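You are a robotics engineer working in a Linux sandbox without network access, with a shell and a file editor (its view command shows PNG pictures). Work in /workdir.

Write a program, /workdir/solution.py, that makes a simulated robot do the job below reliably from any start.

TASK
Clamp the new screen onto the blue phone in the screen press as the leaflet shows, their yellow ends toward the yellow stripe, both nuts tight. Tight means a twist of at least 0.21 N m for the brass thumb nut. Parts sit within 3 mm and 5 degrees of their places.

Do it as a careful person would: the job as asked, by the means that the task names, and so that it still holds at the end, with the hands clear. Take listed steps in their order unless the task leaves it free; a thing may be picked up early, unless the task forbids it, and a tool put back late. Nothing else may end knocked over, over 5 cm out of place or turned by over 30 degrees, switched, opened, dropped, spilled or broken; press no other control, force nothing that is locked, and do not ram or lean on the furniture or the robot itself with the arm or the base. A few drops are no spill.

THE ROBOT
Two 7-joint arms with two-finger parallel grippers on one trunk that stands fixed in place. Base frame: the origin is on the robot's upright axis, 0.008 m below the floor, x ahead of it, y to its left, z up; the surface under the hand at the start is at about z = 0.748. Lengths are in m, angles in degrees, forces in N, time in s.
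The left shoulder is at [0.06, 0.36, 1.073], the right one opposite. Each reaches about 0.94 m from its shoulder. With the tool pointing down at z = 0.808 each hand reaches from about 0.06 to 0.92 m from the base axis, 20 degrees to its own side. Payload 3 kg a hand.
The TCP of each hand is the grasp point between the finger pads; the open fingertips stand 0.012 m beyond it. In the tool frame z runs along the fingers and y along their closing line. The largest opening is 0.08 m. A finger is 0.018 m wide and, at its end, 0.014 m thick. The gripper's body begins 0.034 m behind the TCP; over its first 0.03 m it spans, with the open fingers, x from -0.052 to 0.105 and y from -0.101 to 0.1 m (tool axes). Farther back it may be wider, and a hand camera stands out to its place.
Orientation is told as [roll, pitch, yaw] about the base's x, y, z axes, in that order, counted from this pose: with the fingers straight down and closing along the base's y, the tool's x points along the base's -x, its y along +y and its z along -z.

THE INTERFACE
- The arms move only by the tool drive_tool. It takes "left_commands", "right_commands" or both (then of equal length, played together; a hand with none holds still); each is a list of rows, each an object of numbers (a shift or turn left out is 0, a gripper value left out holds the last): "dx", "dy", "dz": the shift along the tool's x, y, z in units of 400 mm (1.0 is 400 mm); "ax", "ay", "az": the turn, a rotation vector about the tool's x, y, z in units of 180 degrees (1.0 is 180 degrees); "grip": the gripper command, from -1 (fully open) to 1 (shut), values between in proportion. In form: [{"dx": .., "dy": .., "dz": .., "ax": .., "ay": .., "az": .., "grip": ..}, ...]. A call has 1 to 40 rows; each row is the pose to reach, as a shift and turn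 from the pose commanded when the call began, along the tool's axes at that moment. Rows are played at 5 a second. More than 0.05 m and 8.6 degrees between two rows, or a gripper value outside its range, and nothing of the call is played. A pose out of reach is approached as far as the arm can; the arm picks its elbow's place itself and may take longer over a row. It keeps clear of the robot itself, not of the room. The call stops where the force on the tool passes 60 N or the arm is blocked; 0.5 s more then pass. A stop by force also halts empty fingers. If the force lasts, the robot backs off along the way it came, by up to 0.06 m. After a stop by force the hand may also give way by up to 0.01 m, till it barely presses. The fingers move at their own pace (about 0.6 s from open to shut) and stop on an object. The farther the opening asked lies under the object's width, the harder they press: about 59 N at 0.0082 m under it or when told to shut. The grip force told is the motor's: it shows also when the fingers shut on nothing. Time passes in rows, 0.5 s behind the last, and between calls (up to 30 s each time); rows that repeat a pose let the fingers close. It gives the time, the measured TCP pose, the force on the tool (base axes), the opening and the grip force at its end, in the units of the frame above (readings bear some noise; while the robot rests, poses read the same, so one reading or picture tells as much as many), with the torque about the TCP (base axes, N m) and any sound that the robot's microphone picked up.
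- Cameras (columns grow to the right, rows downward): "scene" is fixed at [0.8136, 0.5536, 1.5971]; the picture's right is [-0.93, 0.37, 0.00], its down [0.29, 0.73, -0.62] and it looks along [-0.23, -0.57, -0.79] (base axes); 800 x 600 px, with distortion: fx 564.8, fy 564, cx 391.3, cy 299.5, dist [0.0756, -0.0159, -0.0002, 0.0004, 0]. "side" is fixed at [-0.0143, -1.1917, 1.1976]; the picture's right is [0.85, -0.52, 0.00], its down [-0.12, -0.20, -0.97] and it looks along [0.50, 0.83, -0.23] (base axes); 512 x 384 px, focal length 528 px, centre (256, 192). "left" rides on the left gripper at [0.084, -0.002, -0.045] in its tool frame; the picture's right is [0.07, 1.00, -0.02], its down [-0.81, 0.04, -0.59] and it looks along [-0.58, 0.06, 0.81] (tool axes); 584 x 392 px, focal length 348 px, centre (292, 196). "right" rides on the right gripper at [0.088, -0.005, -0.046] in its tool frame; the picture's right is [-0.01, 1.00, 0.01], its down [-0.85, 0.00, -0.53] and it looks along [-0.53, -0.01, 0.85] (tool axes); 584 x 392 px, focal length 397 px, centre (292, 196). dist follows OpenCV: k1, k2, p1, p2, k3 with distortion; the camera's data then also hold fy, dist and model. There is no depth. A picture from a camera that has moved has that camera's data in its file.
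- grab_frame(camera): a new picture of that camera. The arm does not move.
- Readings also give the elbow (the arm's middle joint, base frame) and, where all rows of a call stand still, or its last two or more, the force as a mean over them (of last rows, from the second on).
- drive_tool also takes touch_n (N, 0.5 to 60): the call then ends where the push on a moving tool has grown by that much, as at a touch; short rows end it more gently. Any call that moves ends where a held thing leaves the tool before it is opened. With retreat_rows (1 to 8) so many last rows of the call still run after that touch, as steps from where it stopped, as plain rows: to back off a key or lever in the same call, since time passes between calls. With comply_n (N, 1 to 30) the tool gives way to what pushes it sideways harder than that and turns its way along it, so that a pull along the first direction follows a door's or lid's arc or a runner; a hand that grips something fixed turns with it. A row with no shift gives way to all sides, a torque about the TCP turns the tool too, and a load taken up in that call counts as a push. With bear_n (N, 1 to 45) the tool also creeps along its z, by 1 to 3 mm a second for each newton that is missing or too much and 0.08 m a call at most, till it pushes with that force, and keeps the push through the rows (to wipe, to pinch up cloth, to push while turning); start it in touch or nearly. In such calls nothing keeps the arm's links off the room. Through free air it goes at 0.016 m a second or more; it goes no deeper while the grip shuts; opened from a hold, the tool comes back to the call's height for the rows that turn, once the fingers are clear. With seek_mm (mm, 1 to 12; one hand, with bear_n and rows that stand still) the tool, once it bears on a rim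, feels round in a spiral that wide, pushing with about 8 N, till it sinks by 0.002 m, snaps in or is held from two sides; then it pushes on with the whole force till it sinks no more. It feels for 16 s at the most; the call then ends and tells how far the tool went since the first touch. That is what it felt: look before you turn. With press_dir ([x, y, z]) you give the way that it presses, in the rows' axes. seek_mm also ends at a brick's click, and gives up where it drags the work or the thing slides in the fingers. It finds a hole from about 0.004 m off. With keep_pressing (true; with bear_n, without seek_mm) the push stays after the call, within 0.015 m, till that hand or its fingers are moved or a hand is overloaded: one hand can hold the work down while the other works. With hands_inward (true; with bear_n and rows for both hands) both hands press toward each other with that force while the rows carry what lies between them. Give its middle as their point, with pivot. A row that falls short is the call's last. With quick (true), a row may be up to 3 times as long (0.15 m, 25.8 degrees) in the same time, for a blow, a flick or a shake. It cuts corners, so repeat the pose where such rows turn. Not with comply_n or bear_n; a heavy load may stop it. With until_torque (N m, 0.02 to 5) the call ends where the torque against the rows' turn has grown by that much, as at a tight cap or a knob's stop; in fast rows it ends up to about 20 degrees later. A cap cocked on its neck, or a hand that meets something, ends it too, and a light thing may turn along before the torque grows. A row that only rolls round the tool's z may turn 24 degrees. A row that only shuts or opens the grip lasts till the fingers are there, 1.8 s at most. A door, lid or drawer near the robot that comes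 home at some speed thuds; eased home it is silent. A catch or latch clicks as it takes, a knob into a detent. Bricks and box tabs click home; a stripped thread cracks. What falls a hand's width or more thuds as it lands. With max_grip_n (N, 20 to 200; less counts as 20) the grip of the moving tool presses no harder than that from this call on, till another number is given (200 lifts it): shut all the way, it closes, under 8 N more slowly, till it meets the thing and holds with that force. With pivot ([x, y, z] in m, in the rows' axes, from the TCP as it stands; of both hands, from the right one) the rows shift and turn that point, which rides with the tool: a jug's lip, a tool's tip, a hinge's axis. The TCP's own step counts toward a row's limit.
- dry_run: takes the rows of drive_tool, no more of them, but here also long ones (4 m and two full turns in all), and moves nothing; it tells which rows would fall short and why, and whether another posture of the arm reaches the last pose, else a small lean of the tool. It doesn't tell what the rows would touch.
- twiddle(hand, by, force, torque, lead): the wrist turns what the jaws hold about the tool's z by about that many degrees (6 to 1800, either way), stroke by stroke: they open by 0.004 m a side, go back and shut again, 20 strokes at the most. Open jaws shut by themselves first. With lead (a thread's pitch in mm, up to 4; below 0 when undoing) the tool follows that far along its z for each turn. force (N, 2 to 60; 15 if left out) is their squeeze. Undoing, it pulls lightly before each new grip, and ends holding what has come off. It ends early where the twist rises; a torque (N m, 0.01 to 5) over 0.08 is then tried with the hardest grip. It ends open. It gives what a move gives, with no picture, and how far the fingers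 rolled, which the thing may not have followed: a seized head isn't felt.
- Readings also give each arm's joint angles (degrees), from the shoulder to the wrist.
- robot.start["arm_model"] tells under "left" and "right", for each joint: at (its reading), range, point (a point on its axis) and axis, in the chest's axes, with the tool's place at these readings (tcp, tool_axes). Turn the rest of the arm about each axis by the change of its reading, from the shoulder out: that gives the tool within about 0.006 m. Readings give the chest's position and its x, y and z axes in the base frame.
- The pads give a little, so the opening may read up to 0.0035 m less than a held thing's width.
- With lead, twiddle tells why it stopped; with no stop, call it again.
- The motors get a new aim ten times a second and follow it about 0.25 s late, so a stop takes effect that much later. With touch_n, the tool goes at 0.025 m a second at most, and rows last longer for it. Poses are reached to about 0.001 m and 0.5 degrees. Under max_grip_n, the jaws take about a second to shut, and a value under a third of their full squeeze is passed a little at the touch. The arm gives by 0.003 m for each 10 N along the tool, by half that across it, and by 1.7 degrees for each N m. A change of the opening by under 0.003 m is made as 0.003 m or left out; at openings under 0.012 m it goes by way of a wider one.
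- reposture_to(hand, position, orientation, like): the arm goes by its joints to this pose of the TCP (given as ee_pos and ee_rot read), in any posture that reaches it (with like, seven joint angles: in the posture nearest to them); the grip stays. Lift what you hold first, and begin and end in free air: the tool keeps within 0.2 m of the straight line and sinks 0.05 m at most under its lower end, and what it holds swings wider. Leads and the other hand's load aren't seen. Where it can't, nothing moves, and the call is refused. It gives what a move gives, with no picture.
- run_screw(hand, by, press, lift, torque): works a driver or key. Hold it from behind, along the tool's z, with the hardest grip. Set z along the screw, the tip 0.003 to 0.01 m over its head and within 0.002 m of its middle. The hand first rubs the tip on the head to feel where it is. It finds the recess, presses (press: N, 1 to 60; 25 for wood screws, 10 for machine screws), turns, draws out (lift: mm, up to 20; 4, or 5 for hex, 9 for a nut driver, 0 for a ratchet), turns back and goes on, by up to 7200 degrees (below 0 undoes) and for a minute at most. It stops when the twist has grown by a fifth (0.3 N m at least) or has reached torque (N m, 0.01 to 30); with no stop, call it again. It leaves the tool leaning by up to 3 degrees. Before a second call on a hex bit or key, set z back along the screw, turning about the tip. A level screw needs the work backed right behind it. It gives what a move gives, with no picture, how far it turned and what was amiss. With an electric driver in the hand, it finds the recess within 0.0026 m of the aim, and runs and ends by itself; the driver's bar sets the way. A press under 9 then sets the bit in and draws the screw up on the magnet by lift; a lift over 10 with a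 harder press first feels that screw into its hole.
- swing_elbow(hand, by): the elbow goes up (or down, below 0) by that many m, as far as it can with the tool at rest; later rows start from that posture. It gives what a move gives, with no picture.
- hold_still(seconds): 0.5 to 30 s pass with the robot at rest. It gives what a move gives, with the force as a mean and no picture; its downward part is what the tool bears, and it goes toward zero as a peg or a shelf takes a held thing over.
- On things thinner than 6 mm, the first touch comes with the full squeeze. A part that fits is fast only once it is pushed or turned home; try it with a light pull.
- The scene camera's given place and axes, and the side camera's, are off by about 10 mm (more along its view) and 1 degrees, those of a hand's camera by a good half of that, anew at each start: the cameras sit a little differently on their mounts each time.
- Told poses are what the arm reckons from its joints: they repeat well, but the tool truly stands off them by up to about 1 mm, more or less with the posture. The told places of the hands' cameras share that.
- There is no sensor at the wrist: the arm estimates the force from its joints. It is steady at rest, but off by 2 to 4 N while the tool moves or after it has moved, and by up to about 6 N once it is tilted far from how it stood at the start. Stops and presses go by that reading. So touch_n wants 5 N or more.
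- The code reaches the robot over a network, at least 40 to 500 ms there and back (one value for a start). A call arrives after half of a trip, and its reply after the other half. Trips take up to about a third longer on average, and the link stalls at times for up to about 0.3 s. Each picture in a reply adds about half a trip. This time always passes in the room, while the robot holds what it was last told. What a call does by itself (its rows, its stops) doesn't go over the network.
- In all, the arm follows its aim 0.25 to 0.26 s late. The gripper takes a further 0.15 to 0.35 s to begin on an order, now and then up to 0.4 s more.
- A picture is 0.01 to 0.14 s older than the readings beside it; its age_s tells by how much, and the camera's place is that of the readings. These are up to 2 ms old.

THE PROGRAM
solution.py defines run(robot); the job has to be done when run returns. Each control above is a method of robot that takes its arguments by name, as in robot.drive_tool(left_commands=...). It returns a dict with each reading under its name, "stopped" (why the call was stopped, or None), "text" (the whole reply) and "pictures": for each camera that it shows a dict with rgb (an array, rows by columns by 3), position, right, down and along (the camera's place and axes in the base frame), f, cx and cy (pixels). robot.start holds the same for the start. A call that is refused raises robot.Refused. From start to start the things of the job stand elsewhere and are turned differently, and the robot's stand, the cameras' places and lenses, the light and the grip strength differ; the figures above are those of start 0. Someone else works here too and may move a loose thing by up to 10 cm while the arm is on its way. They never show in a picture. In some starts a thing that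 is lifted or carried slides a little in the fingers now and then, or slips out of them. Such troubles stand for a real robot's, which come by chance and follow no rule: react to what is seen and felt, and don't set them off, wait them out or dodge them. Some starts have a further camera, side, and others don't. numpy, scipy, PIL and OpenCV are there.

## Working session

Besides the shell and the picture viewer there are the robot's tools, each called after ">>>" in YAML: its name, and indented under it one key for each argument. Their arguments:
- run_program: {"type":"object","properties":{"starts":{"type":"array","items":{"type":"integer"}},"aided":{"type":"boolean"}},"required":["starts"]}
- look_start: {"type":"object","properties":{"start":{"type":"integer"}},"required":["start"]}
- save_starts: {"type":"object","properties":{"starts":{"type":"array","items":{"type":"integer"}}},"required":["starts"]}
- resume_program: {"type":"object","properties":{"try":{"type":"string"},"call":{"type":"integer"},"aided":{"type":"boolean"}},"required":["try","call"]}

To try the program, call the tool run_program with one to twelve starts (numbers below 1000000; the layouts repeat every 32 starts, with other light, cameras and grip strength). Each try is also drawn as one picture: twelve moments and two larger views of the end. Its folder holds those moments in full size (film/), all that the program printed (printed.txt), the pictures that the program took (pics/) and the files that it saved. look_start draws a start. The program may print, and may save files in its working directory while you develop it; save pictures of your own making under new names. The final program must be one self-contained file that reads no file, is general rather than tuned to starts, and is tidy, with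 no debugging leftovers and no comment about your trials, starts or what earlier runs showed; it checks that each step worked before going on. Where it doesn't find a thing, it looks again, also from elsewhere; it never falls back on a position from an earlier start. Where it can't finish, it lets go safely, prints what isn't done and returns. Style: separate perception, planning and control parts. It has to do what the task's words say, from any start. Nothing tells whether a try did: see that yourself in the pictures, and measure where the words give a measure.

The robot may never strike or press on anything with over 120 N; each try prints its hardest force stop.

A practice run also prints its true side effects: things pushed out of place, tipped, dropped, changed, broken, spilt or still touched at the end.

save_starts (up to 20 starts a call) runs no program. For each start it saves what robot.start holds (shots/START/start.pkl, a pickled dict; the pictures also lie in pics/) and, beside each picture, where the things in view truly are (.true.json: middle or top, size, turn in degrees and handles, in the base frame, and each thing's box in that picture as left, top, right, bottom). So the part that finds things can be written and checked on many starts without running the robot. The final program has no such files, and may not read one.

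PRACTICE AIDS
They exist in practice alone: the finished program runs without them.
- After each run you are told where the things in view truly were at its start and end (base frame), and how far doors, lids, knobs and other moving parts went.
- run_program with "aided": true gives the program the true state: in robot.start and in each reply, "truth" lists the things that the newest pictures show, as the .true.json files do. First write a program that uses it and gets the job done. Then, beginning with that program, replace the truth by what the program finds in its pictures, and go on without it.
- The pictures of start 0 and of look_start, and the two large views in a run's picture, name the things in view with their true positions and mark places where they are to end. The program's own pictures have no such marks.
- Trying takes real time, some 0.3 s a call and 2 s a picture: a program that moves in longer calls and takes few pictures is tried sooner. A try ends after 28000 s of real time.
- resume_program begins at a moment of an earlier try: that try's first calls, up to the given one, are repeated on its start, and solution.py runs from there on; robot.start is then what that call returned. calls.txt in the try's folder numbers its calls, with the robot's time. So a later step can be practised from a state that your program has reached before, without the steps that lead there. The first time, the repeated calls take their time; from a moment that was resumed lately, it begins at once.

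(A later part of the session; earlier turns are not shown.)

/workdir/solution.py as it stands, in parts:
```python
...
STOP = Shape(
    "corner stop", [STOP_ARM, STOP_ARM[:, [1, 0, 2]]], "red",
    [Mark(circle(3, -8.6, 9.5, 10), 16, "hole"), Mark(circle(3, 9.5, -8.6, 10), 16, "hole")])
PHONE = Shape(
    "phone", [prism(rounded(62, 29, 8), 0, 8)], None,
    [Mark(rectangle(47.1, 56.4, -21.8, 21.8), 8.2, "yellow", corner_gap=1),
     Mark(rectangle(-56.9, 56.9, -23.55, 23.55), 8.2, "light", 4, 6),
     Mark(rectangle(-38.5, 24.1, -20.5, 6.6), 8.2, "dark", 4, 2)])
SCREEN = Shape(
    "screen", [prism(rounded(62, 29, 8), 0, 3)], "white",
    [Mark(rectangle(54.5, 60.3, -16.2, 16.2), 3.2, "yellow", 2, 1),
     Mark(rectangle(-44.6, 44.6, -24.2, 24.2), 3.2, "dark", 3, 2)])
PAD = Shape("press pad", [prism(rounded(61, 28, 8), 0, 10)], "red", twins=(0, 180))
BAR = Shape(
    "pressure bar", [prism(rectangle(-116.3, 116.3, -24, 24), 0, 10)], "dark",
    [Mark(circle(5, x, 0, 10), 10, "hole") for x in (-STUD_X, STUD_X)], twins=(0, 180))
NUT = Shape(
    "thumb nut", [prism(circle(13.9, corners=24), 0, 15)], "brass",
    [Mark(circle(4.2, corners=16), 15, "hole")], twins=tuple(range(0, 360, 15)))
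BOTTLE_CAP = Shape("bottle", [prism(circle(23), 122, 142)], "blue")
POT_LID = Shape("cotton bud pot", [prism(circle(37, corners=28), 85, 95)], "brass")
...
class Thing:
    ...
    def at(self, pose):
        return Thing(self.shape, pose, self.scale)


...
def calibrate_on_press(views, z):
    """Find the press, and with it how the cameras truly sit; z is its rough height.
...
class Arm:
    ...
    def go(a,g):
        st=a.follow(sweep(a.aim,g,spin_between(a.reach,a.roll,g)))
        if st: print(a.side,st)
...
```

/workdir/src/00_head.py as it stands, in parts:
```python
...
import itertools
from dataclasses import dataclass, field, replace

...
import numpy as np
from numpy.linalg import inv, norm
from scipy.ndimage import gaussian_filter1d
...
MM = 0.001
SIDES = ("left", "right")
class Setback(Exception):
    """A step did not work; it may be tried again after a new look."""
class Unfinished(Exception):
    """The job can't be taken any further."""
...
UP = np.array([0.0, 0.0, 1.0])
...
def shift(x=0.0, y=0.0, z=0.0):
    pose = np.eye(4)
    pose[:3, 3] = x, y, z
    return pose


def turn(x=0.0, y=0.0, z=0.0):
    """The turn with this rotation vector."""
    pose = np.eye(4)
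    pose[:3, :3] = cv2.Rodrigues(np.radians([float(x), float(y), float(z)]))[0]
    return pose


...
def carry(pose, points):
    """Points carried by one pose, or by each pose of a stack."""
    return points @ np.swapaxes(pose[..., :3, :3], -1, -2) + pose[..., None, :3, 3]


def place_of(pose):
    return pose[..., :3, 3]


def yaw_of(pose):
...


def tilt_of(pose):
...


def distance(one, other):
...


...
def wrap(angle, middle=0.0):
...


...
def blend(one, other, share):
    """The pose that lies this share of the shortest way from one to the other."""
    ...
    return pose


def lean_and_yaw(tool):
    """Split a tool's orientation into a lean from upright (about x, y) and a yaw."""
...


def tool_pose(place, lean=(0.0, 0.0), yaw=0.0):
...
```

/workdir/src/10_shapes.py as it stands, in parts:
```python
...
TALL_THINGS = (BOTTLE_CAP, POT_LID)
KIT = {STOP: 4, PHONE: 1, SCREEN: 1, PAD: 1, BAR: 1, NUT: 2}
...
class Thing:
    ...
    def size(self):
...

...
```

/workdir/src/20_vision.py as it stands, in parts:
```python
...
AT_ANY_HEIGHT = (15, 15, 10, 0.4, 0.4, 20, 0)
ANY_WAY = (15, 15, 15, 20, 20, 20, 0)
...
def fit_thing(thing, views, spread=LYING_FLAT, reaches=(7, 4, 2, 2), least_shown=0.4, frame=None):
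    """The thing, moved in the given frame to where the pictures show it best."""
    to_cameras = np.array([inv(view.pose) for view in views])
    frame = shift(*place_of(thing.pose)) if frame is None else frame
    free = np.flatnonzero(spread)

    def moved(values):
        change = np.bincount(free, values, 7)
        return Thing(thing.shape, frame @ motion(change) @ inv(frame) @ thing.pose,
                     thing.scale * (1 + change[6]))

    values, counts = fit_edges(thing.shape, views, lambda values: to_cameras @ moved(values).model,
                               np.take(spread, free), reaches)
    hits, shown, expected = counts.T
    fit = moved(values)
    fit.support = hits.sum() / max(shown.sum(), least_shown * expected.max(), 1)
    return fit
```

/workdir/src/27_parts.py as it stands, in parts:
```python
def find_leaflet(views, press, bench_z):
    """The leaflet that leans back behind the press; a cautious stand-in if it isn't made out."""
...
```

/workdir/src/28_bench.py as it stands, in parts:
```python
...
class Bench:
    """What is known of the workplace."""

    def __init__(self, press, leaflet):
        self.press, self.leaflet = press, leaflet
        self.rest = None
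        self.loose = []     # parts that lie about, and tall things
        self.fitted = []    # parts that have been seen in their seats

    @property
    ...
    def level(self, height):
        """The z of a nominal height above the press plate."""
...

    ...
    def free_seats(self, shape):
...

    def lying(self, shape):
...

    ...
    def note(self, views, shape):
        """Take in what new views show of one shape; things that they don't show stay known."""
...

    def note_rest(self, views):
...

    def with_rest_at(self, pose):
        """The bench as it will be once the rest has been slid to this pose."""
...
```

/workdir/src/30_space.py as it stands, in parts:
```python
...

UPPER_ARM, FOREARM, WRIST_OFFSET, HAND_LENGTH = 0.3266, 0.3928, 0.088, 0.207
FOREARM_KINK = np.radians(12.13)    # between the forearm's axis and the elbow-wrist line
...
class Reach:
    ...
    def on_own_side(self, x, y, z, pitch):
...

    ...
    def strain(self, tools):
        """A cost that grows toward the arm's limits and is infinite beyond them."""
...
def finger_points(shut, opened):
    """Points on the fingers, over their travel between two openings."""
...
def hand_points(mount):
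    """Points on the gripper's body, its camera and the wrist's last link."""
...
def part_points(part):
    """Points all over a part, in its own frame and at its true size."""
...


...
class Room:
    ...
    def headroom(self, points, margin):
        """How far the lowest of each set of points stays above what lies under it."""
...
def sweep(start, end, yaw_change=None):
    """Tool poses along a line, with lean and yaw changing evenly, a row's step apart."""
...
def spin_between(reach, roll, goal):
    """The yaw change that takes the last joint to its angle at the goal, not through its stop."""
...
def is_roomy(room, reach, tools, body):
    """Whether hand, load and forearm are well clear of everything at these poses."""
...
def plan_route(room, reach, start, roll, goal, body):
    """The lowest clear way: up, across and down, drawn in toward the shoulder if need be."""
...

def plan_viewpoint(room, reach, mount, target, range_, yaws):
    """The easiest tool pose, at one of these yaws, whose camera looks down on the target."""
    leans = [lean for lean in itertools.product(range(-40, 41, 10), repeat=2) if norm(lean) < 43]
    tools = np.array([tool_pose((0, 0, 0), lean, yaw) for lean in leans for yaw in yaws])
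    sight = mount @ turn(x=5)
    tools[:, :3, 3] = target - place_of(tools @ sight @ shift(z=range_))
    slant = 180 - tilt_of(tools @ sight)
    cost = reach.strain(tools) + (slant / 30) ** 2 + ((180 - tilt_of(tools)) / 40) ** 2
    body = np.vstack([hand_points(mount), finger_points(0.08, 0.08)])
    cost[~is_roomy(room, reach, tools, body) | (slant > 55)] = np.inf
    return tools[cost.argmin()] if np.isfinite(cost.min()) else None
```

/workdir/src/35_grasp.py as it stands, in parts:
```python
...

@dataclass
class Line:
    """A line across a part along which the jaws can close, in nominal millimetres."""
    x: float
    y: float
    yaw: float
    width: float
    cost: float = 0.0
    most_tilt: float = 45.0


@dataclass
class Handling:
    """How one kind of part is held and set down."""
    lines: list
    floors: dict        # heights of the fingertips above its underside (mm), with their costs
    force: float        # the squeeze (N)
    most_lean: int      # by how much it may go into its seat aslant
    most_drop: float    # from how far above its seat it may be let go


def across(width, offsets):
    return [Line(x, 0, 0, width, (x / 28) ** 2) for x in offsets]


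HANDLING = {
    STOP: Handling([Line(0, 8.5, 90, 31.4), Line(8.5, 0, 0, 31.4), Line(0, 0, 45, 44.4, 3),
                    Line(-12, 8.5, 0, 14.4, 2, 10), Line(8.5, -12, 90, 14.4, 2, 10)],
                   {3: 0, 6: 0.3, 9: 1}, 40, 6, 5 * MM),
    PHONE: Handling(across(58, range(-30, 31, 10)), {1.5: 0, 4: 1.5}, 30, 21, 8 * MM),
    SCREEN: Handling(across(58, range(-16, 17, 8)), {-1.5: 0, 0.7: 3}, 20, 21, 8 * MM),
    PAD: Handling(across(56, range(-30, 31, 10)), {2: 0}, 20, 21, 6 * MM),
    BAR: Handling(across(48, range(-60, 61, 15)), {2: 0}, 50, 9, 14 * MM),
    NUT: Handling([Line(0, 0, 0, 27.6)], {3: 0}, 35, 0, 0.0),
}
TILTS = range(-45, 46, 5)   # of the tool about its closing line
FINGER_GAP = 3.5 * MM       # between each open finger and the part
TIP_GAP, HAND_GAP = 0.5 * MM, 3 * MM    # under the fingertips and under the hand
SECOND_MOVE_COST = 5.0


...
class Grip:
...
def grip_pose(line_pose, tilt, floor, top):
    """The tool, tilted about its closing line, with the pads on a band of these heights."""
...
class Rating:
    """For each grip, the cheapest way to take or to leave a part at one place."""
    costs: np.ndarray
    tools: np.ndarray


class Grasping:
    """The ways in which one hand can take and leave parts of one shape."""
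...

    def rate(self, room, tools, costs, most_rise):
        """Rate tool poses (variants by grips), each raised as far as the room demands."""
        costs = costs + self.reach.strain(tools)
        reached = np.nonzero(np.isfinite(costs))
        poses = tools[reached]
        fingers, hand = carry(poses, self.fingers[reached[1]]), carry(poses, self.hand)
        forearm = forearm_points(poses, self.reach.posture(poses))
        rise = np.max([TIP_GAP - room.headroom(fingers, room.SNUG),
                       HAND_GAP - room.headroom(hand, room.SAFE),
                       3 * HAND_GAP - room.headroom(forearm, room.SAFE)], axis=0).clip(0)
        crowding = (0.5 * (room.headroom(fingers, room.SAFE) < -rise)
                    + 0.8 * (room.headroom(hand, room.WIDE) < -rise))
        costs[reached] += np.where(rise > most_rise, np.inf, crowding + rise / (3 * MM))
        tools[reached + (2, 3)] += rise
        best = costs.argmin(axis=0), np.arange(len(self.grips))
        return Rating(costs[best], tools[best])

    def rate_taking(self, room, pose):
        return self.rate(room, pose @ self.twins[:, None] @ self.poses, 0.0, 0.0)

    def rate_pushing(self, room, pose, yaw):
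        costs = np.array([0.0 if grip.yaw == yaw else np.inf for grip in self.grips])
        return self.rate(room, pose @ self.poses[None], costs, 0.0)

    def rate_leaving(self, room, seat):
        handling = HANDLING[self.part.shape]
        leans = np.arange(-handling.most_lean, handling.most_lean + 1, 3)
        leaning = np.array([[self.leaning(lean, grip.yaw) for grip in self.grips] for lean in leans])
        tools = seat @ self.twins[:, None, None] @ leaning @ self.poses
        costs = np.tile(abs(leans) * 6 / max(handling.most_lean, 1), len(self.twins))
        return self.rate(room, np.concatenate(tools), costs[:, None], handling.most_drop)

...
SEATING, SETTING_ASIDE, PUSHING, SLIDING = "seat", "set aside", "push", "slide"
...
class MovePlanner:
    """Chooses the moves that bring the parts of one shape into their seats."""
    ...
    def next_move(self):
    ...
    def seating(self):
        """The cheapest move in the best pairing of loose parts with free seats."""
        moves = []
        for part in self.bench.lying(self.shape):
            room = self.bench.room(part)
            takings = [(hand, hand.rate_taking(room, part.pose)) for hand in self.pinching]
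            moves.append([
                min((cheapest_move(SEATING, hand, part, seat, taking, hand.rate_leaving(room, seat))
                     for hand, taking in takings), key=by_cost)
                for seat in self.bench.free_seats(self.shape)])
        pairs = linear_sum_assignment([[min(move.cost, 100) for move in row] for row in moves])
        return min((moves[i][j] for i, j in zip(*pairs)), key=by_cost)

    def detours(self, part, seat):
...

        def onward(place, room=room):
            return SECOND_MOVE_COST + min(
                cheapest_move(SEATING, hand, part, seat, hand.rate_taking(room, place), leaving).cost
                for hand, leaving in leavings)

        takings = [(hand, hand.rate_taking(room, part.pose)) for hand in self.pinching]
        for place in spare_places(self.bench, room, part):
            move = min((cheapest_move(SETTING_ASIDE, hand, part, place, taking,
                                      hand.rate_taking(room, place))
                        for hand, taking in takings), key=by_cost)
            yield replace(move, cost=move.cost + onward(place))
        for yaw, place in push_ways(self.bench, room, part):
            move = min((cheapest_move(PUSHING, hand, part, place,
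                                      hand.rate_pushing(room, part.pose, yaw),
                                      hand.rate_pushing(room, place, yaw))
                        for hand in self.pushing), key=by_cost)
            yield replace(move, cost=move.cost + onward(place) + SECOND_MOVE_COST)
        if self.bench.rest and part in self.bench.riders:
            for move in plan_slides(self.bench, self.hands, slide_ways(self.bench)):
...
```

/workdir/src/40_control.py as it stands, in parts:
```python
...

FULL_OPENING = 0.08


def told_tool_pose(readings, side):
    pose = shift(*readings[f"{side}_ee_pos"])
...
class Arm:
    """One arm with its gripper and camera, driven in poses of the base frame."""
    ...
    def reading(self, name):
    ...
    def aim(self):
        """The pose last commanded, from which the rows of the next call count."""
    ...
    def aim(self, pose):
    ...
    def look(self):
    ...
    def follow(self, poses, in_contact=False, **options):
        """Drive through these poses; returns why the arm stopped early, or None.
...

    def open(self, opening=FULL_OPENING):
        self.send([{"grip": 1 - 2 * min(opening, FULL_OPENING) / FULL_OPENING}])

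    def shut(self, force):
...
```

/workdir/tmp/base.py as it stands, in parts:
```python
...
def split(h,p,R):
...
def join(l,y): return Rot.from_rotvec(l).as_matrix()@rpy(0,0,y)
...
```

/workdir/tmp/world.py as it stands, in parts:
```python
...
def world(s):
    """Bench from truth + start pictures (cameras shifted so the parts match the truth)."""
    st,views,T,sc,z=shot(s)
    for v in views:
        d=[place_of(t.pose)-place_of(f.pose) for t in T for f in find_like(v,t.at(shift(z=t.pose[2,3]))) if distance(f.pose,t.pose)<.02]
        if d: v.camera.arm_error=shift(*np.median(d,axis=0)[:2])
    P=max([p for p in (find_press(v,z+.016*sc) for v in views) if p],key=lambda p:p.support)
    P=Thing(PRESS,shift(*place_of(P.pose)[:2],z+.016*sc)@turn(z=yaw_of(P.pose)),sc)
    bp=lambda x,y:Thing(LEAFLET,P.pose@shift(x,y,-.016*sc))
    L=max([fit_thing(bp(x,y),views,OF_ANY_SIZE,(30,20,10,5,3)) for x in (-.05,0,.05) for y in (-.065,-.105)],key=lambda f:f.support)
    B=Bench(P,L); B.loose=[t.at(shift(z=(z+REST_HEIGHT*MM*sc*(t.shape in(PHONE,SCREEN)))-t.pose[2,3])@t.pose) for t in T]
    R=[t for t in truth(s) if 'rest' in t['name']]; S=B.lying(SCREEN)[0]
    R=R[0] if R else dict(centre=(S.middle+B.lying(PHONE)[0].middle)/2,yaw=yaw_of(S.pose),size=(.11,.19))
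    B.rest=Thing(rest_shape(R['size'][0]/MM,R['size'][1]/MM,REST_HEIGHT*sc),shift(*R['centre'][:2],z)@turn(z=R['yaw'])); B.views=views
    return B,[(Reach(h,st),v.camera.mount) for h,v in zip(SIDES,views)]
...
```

```bash
cd /workdir && python3 - <<'E'
p='src/35_grasp.py'; s=open(p).read()
a=s.index("        def onward(place"); b=s.index("        takings = [(hand, hand.rate_taking(room, part.pose)) for hand in self.pinching]\n        for place")
s=s[:a]+'''        def onward(place, room=room, third_move=4 * SECOND_MOVE_COST):
            return SECOND_MOVE_COST + min(
                min(hand.costs + hand.rate_taking(room, place).costs + leaving.costs.clip(0, third_move))
                for hand, leaving in leavings)

'''+s[b:]
s=s.replace("yield replace(move, cost=move.cost + onward(place))","yield replace(move, cost=move.cost + onward(place, third_move=np.inf))")
s=s.replace('''    """For each grip, the cheapest way to take or to leave a part at one place."""
    costs: np.ndarray
    tools: np.ndarray
''','''    """Tool poses that take or leave a part at one place, and their costs, grip by grip."""
    costs: np.ndarray
    tools: np.ndarray

    def of_best_variants(self):
        best = self.costs.argmin(axis=0), np.arange(self.costs.shape[1])
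        return Rating(self.costs[best], self.tools[best])
''')
s=s.replace('''        best = costs.argmin(axis=0), np.arange(len(self.grips))
        return Rating(costs[best], tools[best])
''','''        return Rating(costs, tools)
''')
s=s.replace("def rate(self, room, tools, costs, most_rise):","def rate(self, room, tools, costs=0.0, most_rise=0.0):")
s=s.replace("@ self.poses, 0.0, 0.0)","@ self.poses).of_best_variants()").replace("pose @ self.poses[None], costs, 0.0)","pose @ self.poses[None], costs).of_best_variants()")
s=s.replace("        return self.rate(room, np.concatenate(tools), costs[:, None], handling.most_drop)","        rating = self.rate(room, np.concatenate(tools), costs[:, None], handling.most_drop)\n        return rating.of_best_variants()")
s=s.rstrip()+'''


@dataclass
class Stroke:
    """The arc through which one hand turns a nut clockwise, again and again."""
    side: str
    tools: np.ndarray
    width: float
    cost: float


def turning_grips(nut):
    """Yield the grips whose pads cover a nut's head all the way down its thread."""
    for tilt in TILTS:
        yield Grip(grip_pose(np.eye(4), tilt, 3 * MM, nut.size[2] + 9 * MM), 0, nut.size[1],
                   (tilt / 22) ** 2)


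def plan_stroke(room, hands, nut):
    """The easiest stroke, up to half a turn, for a nut as it will sit when done up."""
    step = 7.5
    circuit = np.array([nut.pose @ turn(z=-yaw) for yaw in np.arange(0, 540, step)])
    strokes = []
    for reach, mount in hands:
        hand = Grasping(reach, mount, nut, turning_grips(nut))
        rating = hand.rate(room, circuit[:, None] @ hand.poses)
        for steps in range(4, 25, 2):
            worst = sliding_window_view(rating.costs, steps + 1, axis=0).max(axis=-1)
            costs = hand.costs + worst + 600 / (steps * step)
            first, grip = np.unravel_index(costs.argmin(), costs.shape)
            strokes.append(Stroke(reach.side, rating.tools[first:first + steps + 1, grip],
                                  nut.size[1], costs.min()))
    best = min(strokes, key=by_cost)
    if not np.isfinite(best.cost):
        raise Setback("no hand has room to turn the nut")
    return best


'''
open(p,'w').write(s)
p='src/00_head.py'; s=open(p).read()
s=s.replace("from numpy.linalg","from numpy.lib.stride_tricks import sliding_window_view\nfrom numpy.linalg")
open(p,'w').write(s)
p='src/20_vision.py'; s=open(p).read()
s=s.replace("    free = np.flatnonzero(spread)\n","    free = [i for i in np.flatnonzero(spread) if i != 5 or thing.shape is not NUT]\n")
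open(p,'w').write(s)

p='src/30_space.py'; s=open(p).read()
a=s.index("def plan_viewpoint")
s=s[:a]+'''def plan_viewpoint(room, reach, mount, target, range_, yaw, leeway=90):
    """The easiest tool pose, near this yaw, whose camera looks down on the target."""
    leans = [lean for lean in itertools.product(range(-40, 41, 10), repeat=2) if norm(lean) < 43]
    options = list(itertools.product(leans, range(-leeway, leeway + 1, 30), (0, 0.04, 0.09, 0.15)))
    tools = np.array([tool_pose((0, 0, 0), lean, yaw + aside) for lean, aside, _ in options])
    aside, farther = np.array([option[1:] for option in options]).T
    sights = tools @ mount @ turn(x=3)
    tools[:, :3, 3] = target - place_of(sights) - sights[:, :3, 2] * (range_ + farther)[:, None]
    slant = 180 - tilt_of(sights)
    cost = (reach.strain(tools) + (slant / 25) ** 2 + ((180 - tilt_of(tools)) / 40) ** 2
            + abs(aside) / 45 + farther / 0.03)
    body = np.vstack([hand_points(mount), finger_points(FULL_OPENING, FULL_OPENING)])
    rays = np.linspace(target + 0.05 * UP, place_of(tools @ mount), 20, axis=1)
    cost[~is_roomy(room, reach, tools, body) | (room.headroom(rays, room.WIDE) < 0)] = np.inf
    if not np.isfinite(cost.min()):
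        raise Setback(f"the {reach.side} hand has nowhere to look from")
    return tools[cost.argmin()]


'''
s=s.replace("UPPER_ARM, FOREARM, WRIST","FULL_OPENING = 0.08\nUPPER_ARM, FOREARM, WRIST",1)
open(p,'w').write(s)
p='src/40_control.py'; s=open(p).read()
s=s.replace("FULL_OPENING = 0.08\n\n\n","")
s=s.replace('''    def open(self''','''    def go(self, poses):
        stopped = self.follow(poses)
        if stopped:
            raise Setback(f"the {self.side} arm stopped: {stopped}")

    def feel_toward(self, goal, slow=0.02, touch=7.0):
        """Go straight for the goal, the last part slowly; returns how far short a touch left it."""
        length = max(distance(self.aim, goal), 0.1 * MM)
        marks = np.r_[np.arange(0, min(slow, length), 2.5 * MM), np.arange(slow, length, 5 * MM)]
        poses = [blend(goal, self.aim, mark / length) for mark in marks[::-1]]
        self.follow(poses, in_contact=True, touch_n=touch)
        return distance(self.pose, goal)

    def rise(self, height):
        self.go([shift(z=height) @ self.aim])

    def open(self''')
open(p,'w').write(s)
E
cat > src/50_job.py <<'E'
# =============================================================================
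# The job
# =============================================================================

SURVEY_STATIONS = ((0.42, 0.14, 1.08, 22), (0.56, 0.14, 1.09, 14), (0.70, 0.14, 1.10, 5),
                   (0.70, 0.42, 1.10, 5), (0.56, 0.42, 1.09, 14), (0.42, 0.42, 1.08, 22))
CALIBRATION_YAWS = (-50, 20, 90, 160)
SLIDING_IN_JAWS = (4, 0.5, 4, 0, 6, 1, 0)


class Job:
    def __init__(self, robot):
        self.arms = {side: Arm(robot, side) for side in SIDES}
        self.bench = None

    @property
    def hands(self):
        return [(arm.reach, arm.camera.mount) for arm in self.arms.values()]

    # --- Getting about ---

    def drive(self, arm, goal, load=None):
        body = [hand_points(arm.camera.mount), finger_points(arm.opening, arm.opening)]
        if load:
            body.append(carry(load.pose, part_points(load)))
        arm.go(plan_route(self.bench.room(), arm.reach, arm.aim, arm.roll, goal, np.vstack(body)))

    def park(self, arm):
        if distance(arm.aim, arm.reach.resting) > 0.01:
            self.drive(arm, arm.reach.resting)

    def travel(self, arm, goal, load=None):
        for other in self.arms.values():
            if other is not arm:
                self.park(other)
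        self.drive(arm, goal, load)

    # --- Looking ---

    def look_at(self, arm, target, range_, yaw, leeway=90):
        self.travel(arm, plan_viewpoint(self.bench.room(), arm.reach, arm.camera.mount,
                                        target, range_, yaw, leeway))
        view = arm.look()
        for shape in TALL_THINGS:
            self.bench.note([view], shape)
        return view

    def look_over(self, arm, thing, tool):
        return self.look_at(arm, thing.middle, 0.14 + 0.5 * thing.size[0], lean_and_yaw(tool)[1])

    def survey(self):
        """Pictures of the whole bench, from well above everything on it."""
        def visit(arm, station):
            goal = arm.reach.on_own_side(*station)
            arm.go(sweep(arm.aim, goal, spin_between(arm.reach, arm.roll, goal)))

        views = []
        for arm in self.arms.values():
            visit(arm, SURVEY_STATIONS[-1])
        for arm, station in itertools.product(self.arms.values(), SURVEY_STATIONS):
            visit(arm, station)
            views.append(arm.look())
        return views

    def take_stock(self, views, z):
        press = calibrate_on_press(views, z)
        if not press:
            raise Unfinished("the screen press was not found")
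        self.bench = Bench(press, views)

    def get_bearings(self):
        views = [arm.look() for arm in self.arms.values()] + self.survey()
        self.take_stock(views, 0.756)
        for arm, yaw in itertools.product(self.arms.values(), CALIBRATION_YAWS):
            target = carry(self.bench.press.model, np.array([0.03, 0, 0]))[0]
            with suppress(Setback):
                views.append(self.look_at(arm, target, 0.23, -yaw * arm.reach.sense, leeway=30))
        self.take_stock(views, self.bench.level(0))

    def size_up(self, arm, move):
        """Look at a part from above and from close by; returns it as it truly lies."""
        arm.open(move.width + 2 * FINGER_GAP)
        part, views = move.part, [self.look_over(arm, move.part, move.taking)]
        for is_close in (False, True):
            if is_close:
                self.travel(arm, shift(z=0.045) @ part.pose @ inv(move.part.pose) @ move.taking)
                views.append(arm.look())
            part = fit_thing(part, views, AT_ANY_HEIGHT, (12, 6, 3, 2))
            support = fit_thing(part, views[-1:], reaches=(4, 2), least_shown=0.2).support
            LOG("size_up", part, move.part, support)
            if support < (0.3 if move.kind == SLIDING else 0.55):
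                self.bench.loose.remove(move.part)
                raise Setback(f"the {part.shape.name} is no longer where it was")
        return part

    # --- Handling parts ---

    def take(self, arm, move, part):
        """Close the jaws on a part; returns the part in the tool's frame."""
        taking = part.pose @ inv(move.part.pose) @ move.taking
        if arm.feel_toward(taking) > 2.5 * MM:
            raise Setback(f"the fingers met something beside the {part.shape.name}")
        if move.kind != PUSHING:
            arm.shut(HANDLING[part.shape].force if part.shape in KIT else 25)
        LOG("take", arm.opening - move.width)
        x, _, z = place_of(inv(arm.pose) @ taking)
        return part.at(shift(x, 0, z) @ inv(taking) @ part.pose)

    def in_hand(self, arm, load):
        seen = fit_thing(load.at(arm.pose @ load.pose), [arm.look()], SLIDING_IN_JAWS,
                         (24, 12, 6, 3, 2), 0.15, arm.pose)
        seen.pose = inv(arm.pose) @ seen.pose
        LOG("in_hand", seen, load)
        return seen

    def carry_out(self, move):
        arm = self.arms[move.side]
        LOG("move", move)
        part = self.size_up(arm, move)
        load = self.take(arm, move, part)
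        if move.kind in (PUSHING, SLIDING):
            arm.feel_toward(shift(*(place_of(move.leaving) - place_of(move.taking))) @ arm.aim, 0, 15)
            arm.open(move.width + 2 * FINGER_GAP)
            arm.rise(0.03)
            self.bench = self.bench.with_rest_at(move.goal)
            return
        self.bench.loose.remove(move.part)
        self.in_hand(arm, load)
        arm.rise(0.015)
        release = move.leaving @ inv(move.taking) @ move.part.pose
        room = self.bench.room()
        lift = 0.012 - room.headroom(carry(release, part_points(part)), room.WIDE)
        self.travel(arm, shift(z=lift) @ release @ inv(load.pose), load)
        self.in_hand(arm, load)
        short = arm.feel_toward(release @ inv(load.pose), slow=lift)
        LOG("set", short, arm)
        arm.open(move.width + 2 * FINGER_GAP)
        arm.rise(0.03)
        placed = part.at(move.goal)
        (self.bench.fitted if move.kind == SEATING else self.bench.loose).append(placed)
        if move.kind == SEATING:
            seen = fit_thing(placed, [self.look_over(arm, placed, arm.aim)], ANY_WAY)
            LOG("check", seen, placed)

    def install(self, shape):
        for _ in range(4 * KIT[shape]):
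            if not self.bench.free_seats(shape):
                return
            try:
                if not self.bench.lying(shape):
                    for arm in self.arms.values():
                        self.park(arm)
                    self.bench.note(self.survey(), shape)
                self.carry_out(MovePlanner(self.bench, self.hands, shape).next_move())
            except Setback as setback:
                print(setback)
                for arm in self.arms.values():
                    if arm.aim[2, 3] < self.bench.z + 0.05:
                        arm.rise(0.04)
        raise Unfinished(shape.name)


def run(robot):
    job = Job(robot)
    job.get_bearings()
    LOG("bench", job)
    for shape in KIT:
        job.install(shape)
    LOG("end", job)
E
python3 - <<'E'
p='/workdir/src/28_bench.py'; s=open(p).read()
s=s.replace('''    def __init__(self, press, leaflet):
        self.press, self.leaflet = press, leaflet
        self.rest = None
        self.loose = []     # parts that lie about, and tall things
        self.fitted = []    # parts that have been seen in their seats
''','''    def __init__(self, press, views):
        self.press = press
        self.leaflet = find_leaflet(views, press, self.z)
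        self.rest = None
        self.loose = []     # parts that lie about, and tall things
        self.fitted = []    # parts that have been seen in their seats
        for shape in (*TALL_THINGS, *KIT):
            self.note(views, shape)
        self.note_rest(views)
''')
open(p,'w').write(s)
p='/workdir/src/00_head.py'; s=open(p).read()
s=s.replace("from dataclasses","from contextlib import suppress\nfrom dataclasses")
open(p,'w').write(s)
p='/workdir/tmp/world.py'; s=open(p).read()
s=s.replace("B=Bench(P,L);","B=Bench.__new__(Bench); B.press,B.leaflet,B.fitted=P,L,[];")
open(p,'w').write(s)
E
cat > tmp/dev.py <<'E'


import pickle, traceback
np.set_printoptions(precision=2, suppress=True, linewidth=200)
_run = run
NAMES={'corner stop':STOP,'brass thumb nut':NUT,'red press pad':PAD,'new white screen':SCREEN,'screenless blue phone':PHONE,'black pressure bar':BAR,'cleaning alcohol bottle':BOTTLE_CAP,'cotton bud pot':POT_LID}
class Spy:
    def __init__(s, r): s.r, s.start, s.n, s.truth, s.t, s.log = r, r.start, 0, [], 0, []
    def __getattr__(s, name):
        def call(**k):
            out = getattr(s.r, name)(**k); s.n += 1; s.t = out.get('t', s.t)
            if name == 'grab_frame': s.truth = out.get('truth') or []
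            s.log.append((s.n, name, {a: b for a, b in out.items() if a != 'pictures'}))
            if out.get('stopped'): print(f'   [{s.n}] stopped:', out['stopped'][:110])
            for line in out['text'].splitlines():
                if 'sound' in line.lower() or 'heard' in line.lower(): print(f'   [{s.n}]', line[:100])
            return out
        return call
def six(p): return np.r_[place_of(p) / MM, Rotation.from_matrix(p[:3, :3]).as_rotvec(degrees=True)].round(1)
def dif(a, b): return np.r_[(place_of(a) - place_of(b)) / MM, Rotation.from_matrix(a[:3, :3] @ b[:3, :3].T).as_rotvec(degrees=True)].round(1)
def vs_truth(t):
    c = [x for x in SPY.truth if NAMES.get(x['name']) is t.shape]
    if not c: return ''
    x = min(c, key=lambda x: norm(x['centre'] - t.middle))
    return f"true-est {((x['centre'] - t.middle) / MM).round(1)} yaw {wrap(4*(x['yaw'] - yaw_of(t.pose)))/4:.0f} tilt {x['tilt']}"
def LOG(tag, *a):
    h = f'[{SPY.n} t{SPY.t:.0f}] {tag}'
    if tag == 'move':
        m = a[0]; print(h, m.kind, m.side, m.part.shape.name, m.part.middle * 100, f'w{m.width/MM:.0f} cost {m.cost:.1f} tilt {180-tilt_of(m.taking):.0f} lean {tilt_of(m.leaving@inv(m.taking)@m.part.pose):.0f}')
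    elif tag == 'size_up': print(' ', h, dif(a[0].pose, a[1].pose), f'{a[0].support:.2f} {a[2]:.2f}', vs_truth(a[0]))
    elif tag == 'in_hand':
        arm = [x for x in JOB.arms.values() if distance(x.aim, x.reach.resting) > .01][0]
        print(' ', h, dif(a[0].pose, a[1].pose), f'{a[0].support:.2f}', vs_truth(a[1].at(arm.pose @ a[1].pose)))
    elif tag == 'check': print(' ', h, dif(a[0].pose, a[1].pose), f'{a[0].support:.2f}', vs_truth(a[1]))
    elif tag == 'set': print(' ', h, f'{a[0]/MM:.1f}', a[1].reading('wrist_force'))
    elif tag == 'take': print(' ', h, f'{a[0]/MM:.1f}')
    elif tag in ('bench', 'end'):
        B = a[0].bench; print(h, place_of(B.press.pose) / MM, f'{yaw_of(B.press.pose):.1f} s{B.press.scale:.4f} z{B.z/MM:.1f} sup{B.press.support:.2f} leaf', six(inv(B.press.pose) @ B.leaflet.pose), f'{B.leaflet.scale:.2f} {B.leaflet.support:.2f}', [six(x.camera.mount_error) for x in a[0].arms.values()], [six(x.camera.arm_error)[:3] for x in a[0].arms.values()])
        print('  ', ' '.join(f'{t.shape.name.split()[-1]}:{t.support:.2f}' for t in B.loose + [B.rest] if t))
    else: print(' ', h, *a)
_init = Job.__init__
def _spy_init(s, r):
    global JOB; JOB = s; _init(s, r)
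Job.__init__ = _spy_init
def save_state():
    B = JOB.bench
    th = lambda t: t and (t.shape.name, t.pose, t.scale, t.shape.size)
    st = dict(SPY.start); st['pictures'] = {s: st['pictures'][s] for s in SIDES if s in st['pictures']}
    pickle.dump(dict(start=st, log=SPY.log, cams={s: vars(a.camera) for s, a in JOB.arms.items()},
                     bench=B and dict(press=th(B.press), leaflet=th(B.leaflet), rest=th(B.rest), loose=[th(t) for t in B.loose], fitted=[th(t) for t in B.fitted])), open('state.pkl', 'wb'))
def run(robot):
    global SPY; SPY = Spy(robot); SPY.Refused = robot.Refused
    try: _run(SPY)
    except Exception: traceback.print_exc(file=__import__('sys').stdout)
    save_state()
E
cat > mk.sh <<'E'
cd /workdir; cat src/[0-8]*.py "$@" > solution.py; python3 -m py_compile solution.py
E
sh mk.sh tmp/dev.py
```

```text
(no output)
```

>>> run_program:
  starts: [21]
  aided: true

```text
start 21: the program ran to its end; ended at 431 s after 218 calls; force stops 0; side effects: none; picture: runs/010_start21/film.png
truly, at the start (base frame, m): corner stop middle [0.81, 0.228, 0.741], turned -120.0 degrees; corner stop middle [0.714, 0.076, 0.741], turned -59.0 degrees; corner stop middle [0.717, 0.178, 0.741], turned -79.0 degrees; corner stop middle [0.737, 0.26, 0.741], turned -79.0 degrees; screenless blue phone middle [0.563, -0.381, 0.755], turned -63.0 degrees; new white screen middle [0.654, -0.352, 0.753], turned -70.0 degrees; red press pad middle [0.286, -0.179, 0.737], turned 103.0 degrees; black pressure bar middle [0.493, 0.148, 0.737], turned -62.0 degrees; brass thumb nut middle [0.528, -0.095, 0.74], turned 172.0 degrees; brass thumb nut middle [0.63, 0.06, 0.74], turned -169.0 degrees; ribbed parts rest middle [0.609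, -0.368, 0.742], turned -75.0 degrees; cleaning alcohol bottle middle [0.708, -0.627, 0.803], turned 40.0 degrees
truly, at the end (base frame, m): corner stop middle [0.679, -0.047, 0.758], turned 86.0 degrees; corner stop middle [0.73, -0.183, 0.758], turned -94.0 degrees; corner stop middle [0.67, -0.18, 0.758], turned 176.0 degrees; corner stop middle [0.739, -0.052, 0.758], turned -4.0 degrees; screenless blue phone middle [0.705, -0.115, 0.754], turned -94.0 degrees; new white screen middle [0.704, -0.115, 0.76], turned -94.0 degrees; red press pad middle [0.705, -0.115, 0.767], turned 86.0 degrees; black pressure bar middle [0.705, -0.116, 0.778], turned 86.0 degrees; brass thumb nut middle [0.698, -0.222, 0.799], turned 113.0 degrees; brass thumb nut middle [0.712, -0.009, 0.799], turned -78.0 degrees; leaflet middle [0.89, -0.052, 0.857], turned -93.0 degrees; ribbed parts rest middle [0.609, -0.368, 0.742], turned -75.0 degrees
[-0.1  0.4  0.1] yaw -0 tilt 0
[167 t330] move seat left pressure bar [49.23 14.75 73.79] w51 cost 0.8 tilt 20 lean 0
  [171 t340] size_up [-0.5  0.8 -0.8 -0.  -0.   0. ] 0.97 0.97 true-est [ 1.2 -0.3 -0.2] yaw -0 tilt 0
  [173 t343] size_up [-0.3  0.6 -1.3 -0.  -0.1 -0. ] 0.94 0.92 true-est [ 1.  -0.1  0.4] yaw -0 tilt 0
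  [175 t349] take -0.3
  [176 t349] in_hand [ 0.   0.   0.  -0.   0.  -0.2] 1.00 true-est [ 0.4 -0.9  0.4] yaw -0 tilt 0
  [180 t358] in_hand [ 0.   0.4  0.2 -0.   0.1 -0.1] 1.00 true-est [-0.6  0.   1.2] yaw -0 tilt 0
  [181 t363] set 0.4 [-0.2  2.3 -2.7]
  [185 t368] check [-0.4 -0.1 -1.2 -0.1  0.2  0.3] 0.49 true-est [-0.1 -0.6  0.2] yaw -0 tilt 0
[185 t368] move seat right thumb nut [63.02  6.03 74.06] w30 cost 0.0 tilt 0 lean 0
  [189 t381] size_up [ 0.8  0.4 -2.3 -0.   0.1  0. ] 0.90 0.91 true-est [-1.  -0.7  1.7] yaw 11 tilt 0
  [191 t383] size_up [ 0.1  0.2 -0.3  0.1 -0.   0. ] 0.92 0.94 true-est [-0.3 -0.4 -0.3] yaw 11 tilt 0
  [193 t389] take -0.8
  [194 t389] in_hand [-0.5  0.2  0.3  0.  -4.1 -0. ] 0.92 true-est [-0.3 -0.6 -0.3] yaw 16 tilt 0
  [197 t394] in_hand [-0.4 -0.2  0.3 -0.  -2.  -0. ] 0.80 true-est [-0.2 -0.2  0.3] yaw 16 tilt 0
   [198] stopped: stopped in row 7 (right hand): the force on the tool changed by as much as was asked; the commanded pose now l
  [198 t398] set 0.6 [-0.4 -2.  -1.7]
  [202 t402] check [ 0.3 -0.4  3.3  1.8 -3.7 -0. ] 0.90 true-est [-0.3  0.  -0.1] yaw 16 tilt 0
[202 t402] move seat right thumb nut [52.84 -9.49 74.07] w30 cost 0.5 tilt 15 lean 0
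  [205 t408] size_up [-0.  -0.2  0.3 -0.1  0.   0. ] 0.86 0.88 true-est [-0.4  0.  -1. ] yaw -8 tilt 0
  [207 t411] size_up [ 0.  -0.3 -0.4 -0.1  0.1  0. ] 0.74 0.78 true-est [-0.4  0.2 -0.2] yaw -8 tilt 0
  [209 t417] take -0.4
  [210 t417] in_hand [ 5.9  0.2 -4.5  0.  -3.1 -0. ] 0.90 true-est [-0.3 -0.3 -0.2] yaw -7 tilt 0
  [213 t422] in_hand [ 4.   0.4 -2.5 -0.  -2.  -0. ] 0.87 true-est [-0.7 -0.4  0.5] yaw -7 tilt 0
   [214] stopped: stopped in row 7 (right hand): the force on the tool changed by as much as was asked; the commanded pose now l
  [214 t425] set 0.8 [ 0.6  1.3 -1.5]
  [218 t430] check [ 0.  -0.7  6.1 -0.3 -0.2  0. ] 1.00 true-est [ 0.2 -0.3 -0.1] yaw 27 tilt 0
[218 t430] end [ 705.06 -115.38  749.73] 86.1 s1.0714 z732.6 sup0.92 leaf [ 72.9 -91.5 -17.1   0.    0.    1.2] 0.95 0.72 [array([ 5.1,  0.3, -6.5,  0. , -0.1,  0. ]), array([ 2.5, -7.4, -3.3,  0.3, -0.1,  0. ])] [array([-0.1, -0. , -0. ]), array([0.1, 0. , 0. ])]
   rest:0.53
```

```bash
cd /workdir && head -58 runs/010_start21/printed.txt | cut -c1-260 | sed 's/true-est/T/; s/  */ /g'
```

```text
[46 t90] bench [ 705.06 -115.38 749.73] 86.1 s1.0714 z732.6 sup0.92 leaf [ 72.9 -91.5 -17.1 0. 0. 1.2] 0.95 0.72 [array([ 5.1, 0.3, -6.5, 0. , -0.1, 0. ]), array([ 2.5, -7.4, -3.3, 0.3, -0.1, 0. ])] [array([-0.1, -0. , -0. ]), array([0.1, 0. , 0.
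 stop:1.00 stop:1.00 stop:1.00 stop:1.00 phone:1.00 screen:1.00 pad:1.00 bar:1.00 nut:1.00 nut:1.00 rest:0.53
[46 t90] move seat left corner stop [80.98 22.82 74.11] w34 cost 0.5 tilt 0 lean 0
 [51 t113] size_up [ 1.1 0. -1.2 -0.1 -0.1 0.1] 0.94 0.94 T [-0.9 -0.3 1.1] yaw 0 tilt 0
 [53 t115] size_up [ 1.1 -0.1 -1.4 0.2 -0.2 0.2] 0.90 0.97 T [-0.9 -0.1 1.3] yaw -0 tilt 0
 [55 t121] take -0.8
 [56 t121] in_hand [-1.5 0. 0.7 -0. -0.4 -0.8] 1.00 T [-0.8 0.1 1.3] yaw 0 tilt 0
 [60 t130] in_hand [-1.5 -0.8 0.3 0. -1.2 -0.2] 0.95 T [0.2 0.1 0.4] yaw 0 tilt 0
 [61 t133] set 0.1 [2.3 0. 0.3]
 [65 t138] check [-0.4 1.6 -2. 4.4 2.8 -0.8] 0.93 T [-0.3 0.6 -0.3] yaw -0 tilt 0
[65 t138] move seat right corner stop [71.38 7.57 74.11] w34 cost 1.0 tilt 5 lean 0
 [70 t154] size_up [ 1. 1.2 -2. 0.1 -0.1 0.4] 0.95 0.97 T [-0.8 -0.9 1.9] yaw 0 tilt 0
 [72 t156] size_up [ 0.6 0.7 -1. 0.3 0. 0.6] 0.95 0.91 T [-0.4 -0.4 0.9] yaw 0 tilt 0
 [74 t162] take -0.8
 [75 t162] in_hand [-3. -0.6 1.8 0. -0.1 -0.3] 0.95 T [-0.3 -0.5 0.9] yaw 0 tilt 0
 [78 t167] in_hand [-2.4 -0.7 1.6 -0. 0.1 -0.6] 0.89 T [-1.5 -0.9 0.1] yaw -0 tilt 0
 [79 t170] set 0.7 [ 1.5 -2.4 -0.5]
 [83 t175] check [ 0.4 0.6 -1.2 0.3 -1.7 -0.1] 0.94 T [-0.8 0.1 -0.3] yaw -0 tilt 0
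[83 t175] move seat left corner stop [73.62 25.99 74.11] w34 cost 1.1 tilt 10 lean 0
 [87 t186] size_up [ 0.4 0.2 -1. -0. 0. -0.4] 0.91 0.91 T [ 0.4 -0.1 0.9] yaw 0 tilt 0
 [89 t190] size_up [ 0.3 0.2 -0.7 0.1 0.2 -0.2] 0.90 0.98 T [ 0.4 -0.1 0.6] yaw -0 tilt 0
 [91 t196] take -0.5
 [92 t196] in_hand [-1.4 0.2 0.5 0. -0. 0.6] 0.95 T [ 0.5 -0.1 0.6] yaw 0 tilt 0
 [95 t201] in_hand [-1.8 0.2 1.2 0. 0.1 0.3] 0.86 T [-0.7 0.2 0. ] yaw 0 tilt 0
 [96 t205] set 0.2 [2.5 0.9 1.6]
 [100 t209] check [ 1.3 0.1 -2.5 0.5 -2. -0.3] 0.97 T [-0.8 -0.3 -0.3] yaw -0 tilt 0
[100 t209] move seat left corner stop [71.67 17.8 74.11] w34 cost 1.9 tilt 10 lean 0
 [103 t215] size_up [0.5 0.8 0.2 0.1 0. 0.2] 0.94 0.95 T [-0.2 -0.8 -0.3] yaw 0 tilt 0
 [105 t217] size_up [ 0.4 0.6 -0.6 0.2 0. 0.1] 0.92 0.95 T [-0.1 -0.6 0.5] yaw 0 tilt 0
 [107 t223] take -0.5
 [108 t223] in_hand [-1.6 -0.2 0.5 -0. -0.8 0.4] 0.95 T [-0.1 -0.6 0.5] yaw 0 tilt 0
 [111 t230] in_hand [-2.4 0.2 1. 0. -1.1 0.2] 0.94 T [-0.8 -0.3 -0.5] yaw -0 tilt 0
 [112 t233] set 0.8 [ 2.6 -1.1 0.2]
 [116 t237] check [-1.5 -1.3 -3. -3.7 4.5 0.1] 0.93 T [-0.3 -1. -0.3] yaw -0 tilt 0
[116 t237] move seat right phone [ 56.3 -38.09 75.49] w62 cost 1.3 tilt 20 lean 0
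 [121 t250] size_up [-0. 0.3 -0.1 -0.1 -0. -0. ] 1.00 1.00 T [ 0. -0.4 0.2] yaw 0 tilt 0
 [123 t253] size_up [ 0. 0.2 0. 0.1 0.1 -0. ] 1.00 1.00 T [-0.1 -0.3 0.1] yaw 0 tilt 0
 [125 t259] take -0.5
 [126 t259] in_hand [-0.2 0.2 -0.2 0. -0.4 0.1] 1.00 T [-0.3 -0.4 0.1] yaw 0 tilt 0
 [129 t264] in_hand [-0.3 -0.5 0.2 -0. -0.5 0. ] 1.00 T [-0.9 -0.6 0.3] yaw 0 tilt 0
 [130 t268] set 0.3 [-1.1 -1.9 -0.9]
 [134 t273] check [-0.1 0.4 -1. -0.2 -0. -0.2] 1.00 T [-0.1 0.4 -0. ] yaw -0 tilt 0
[134 t273] move seat right screen [ 65.55 -35.24 75.13] w62 cost 1.6 tilt 10 lean 0
 [137 t278] size_up [-0.8 0.3 1.5 0. -0. 0. ] 0.99 0.99 T [-0.7 0.1 0.2] yaw 0 tilt 0
 [139 t280] size_up [-0.7 0.4 1.6 0.1 -0.3 -0. ] 0.98 0.97 T [-0.8 -0. 0.1] yaw 0 tilt 0
 [141 t286] take -0.5
 [142 t286] in_hand [0.1 0. 1.1 0. 1.6 0. ] 0.70 T [-0.6 0.1 0.1] yaw -0 tilt 0
 [145 t291] in_hand [-0.2 -0.3 1.7 -0. 1.7 -0. ] 0.61 T [-1.1 -0.7 -1.2] yaw 0 tilt 0
 [146 t294] set 0.6 [-0.3 -0.8 -1.2]
 [150 t299] check [-0.5 -0. -0.9 -0.7 -0. -0.1] 0.90 T [-0.1 -0.6 0.1] yaw -0 tilt 0
[150 t299] move seat right press pad [ 28.57 -17.83 73.78] w60 cost 2.4 tilt 30 lean 0
 [154 t309] size_up [ 0.1 0. -0.4 0.1 0. 0. ] 1.00 1.00 T [ 0.3 -0.7 -0.5] yaw 0 tilt 0
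 [156 t311] size_up [ 0.2 -0.2 -0.5 0.5 0. 0.1] 1.00 1.00 T [ 0.2 -0.4 -0.3] yaw 0 tilt 0
 [158 t317] take -1.7
 [159 t317] in_hand [-0.7 0.1 2.8 0. 0.4 -0.2] 1.00 T [-0.1 -0.5 -0.3] yaw 0 tilt 0
 [162 t323] in_hand [-0.8 0.3 2.6 -0. 0.2 -0.2] 0.80 T [-0.4 -0.3 -0.1] yaw -0 tilt 1
 [163 t326] set 0.6 [-1.1 -0.3 -0.1]
 [167 t330] check [ 0.4 0.3 -0.2 3. -2.7 0.2] 0.78 T [-0.1 0.4 0.1] yaw -0 tilt 0
```

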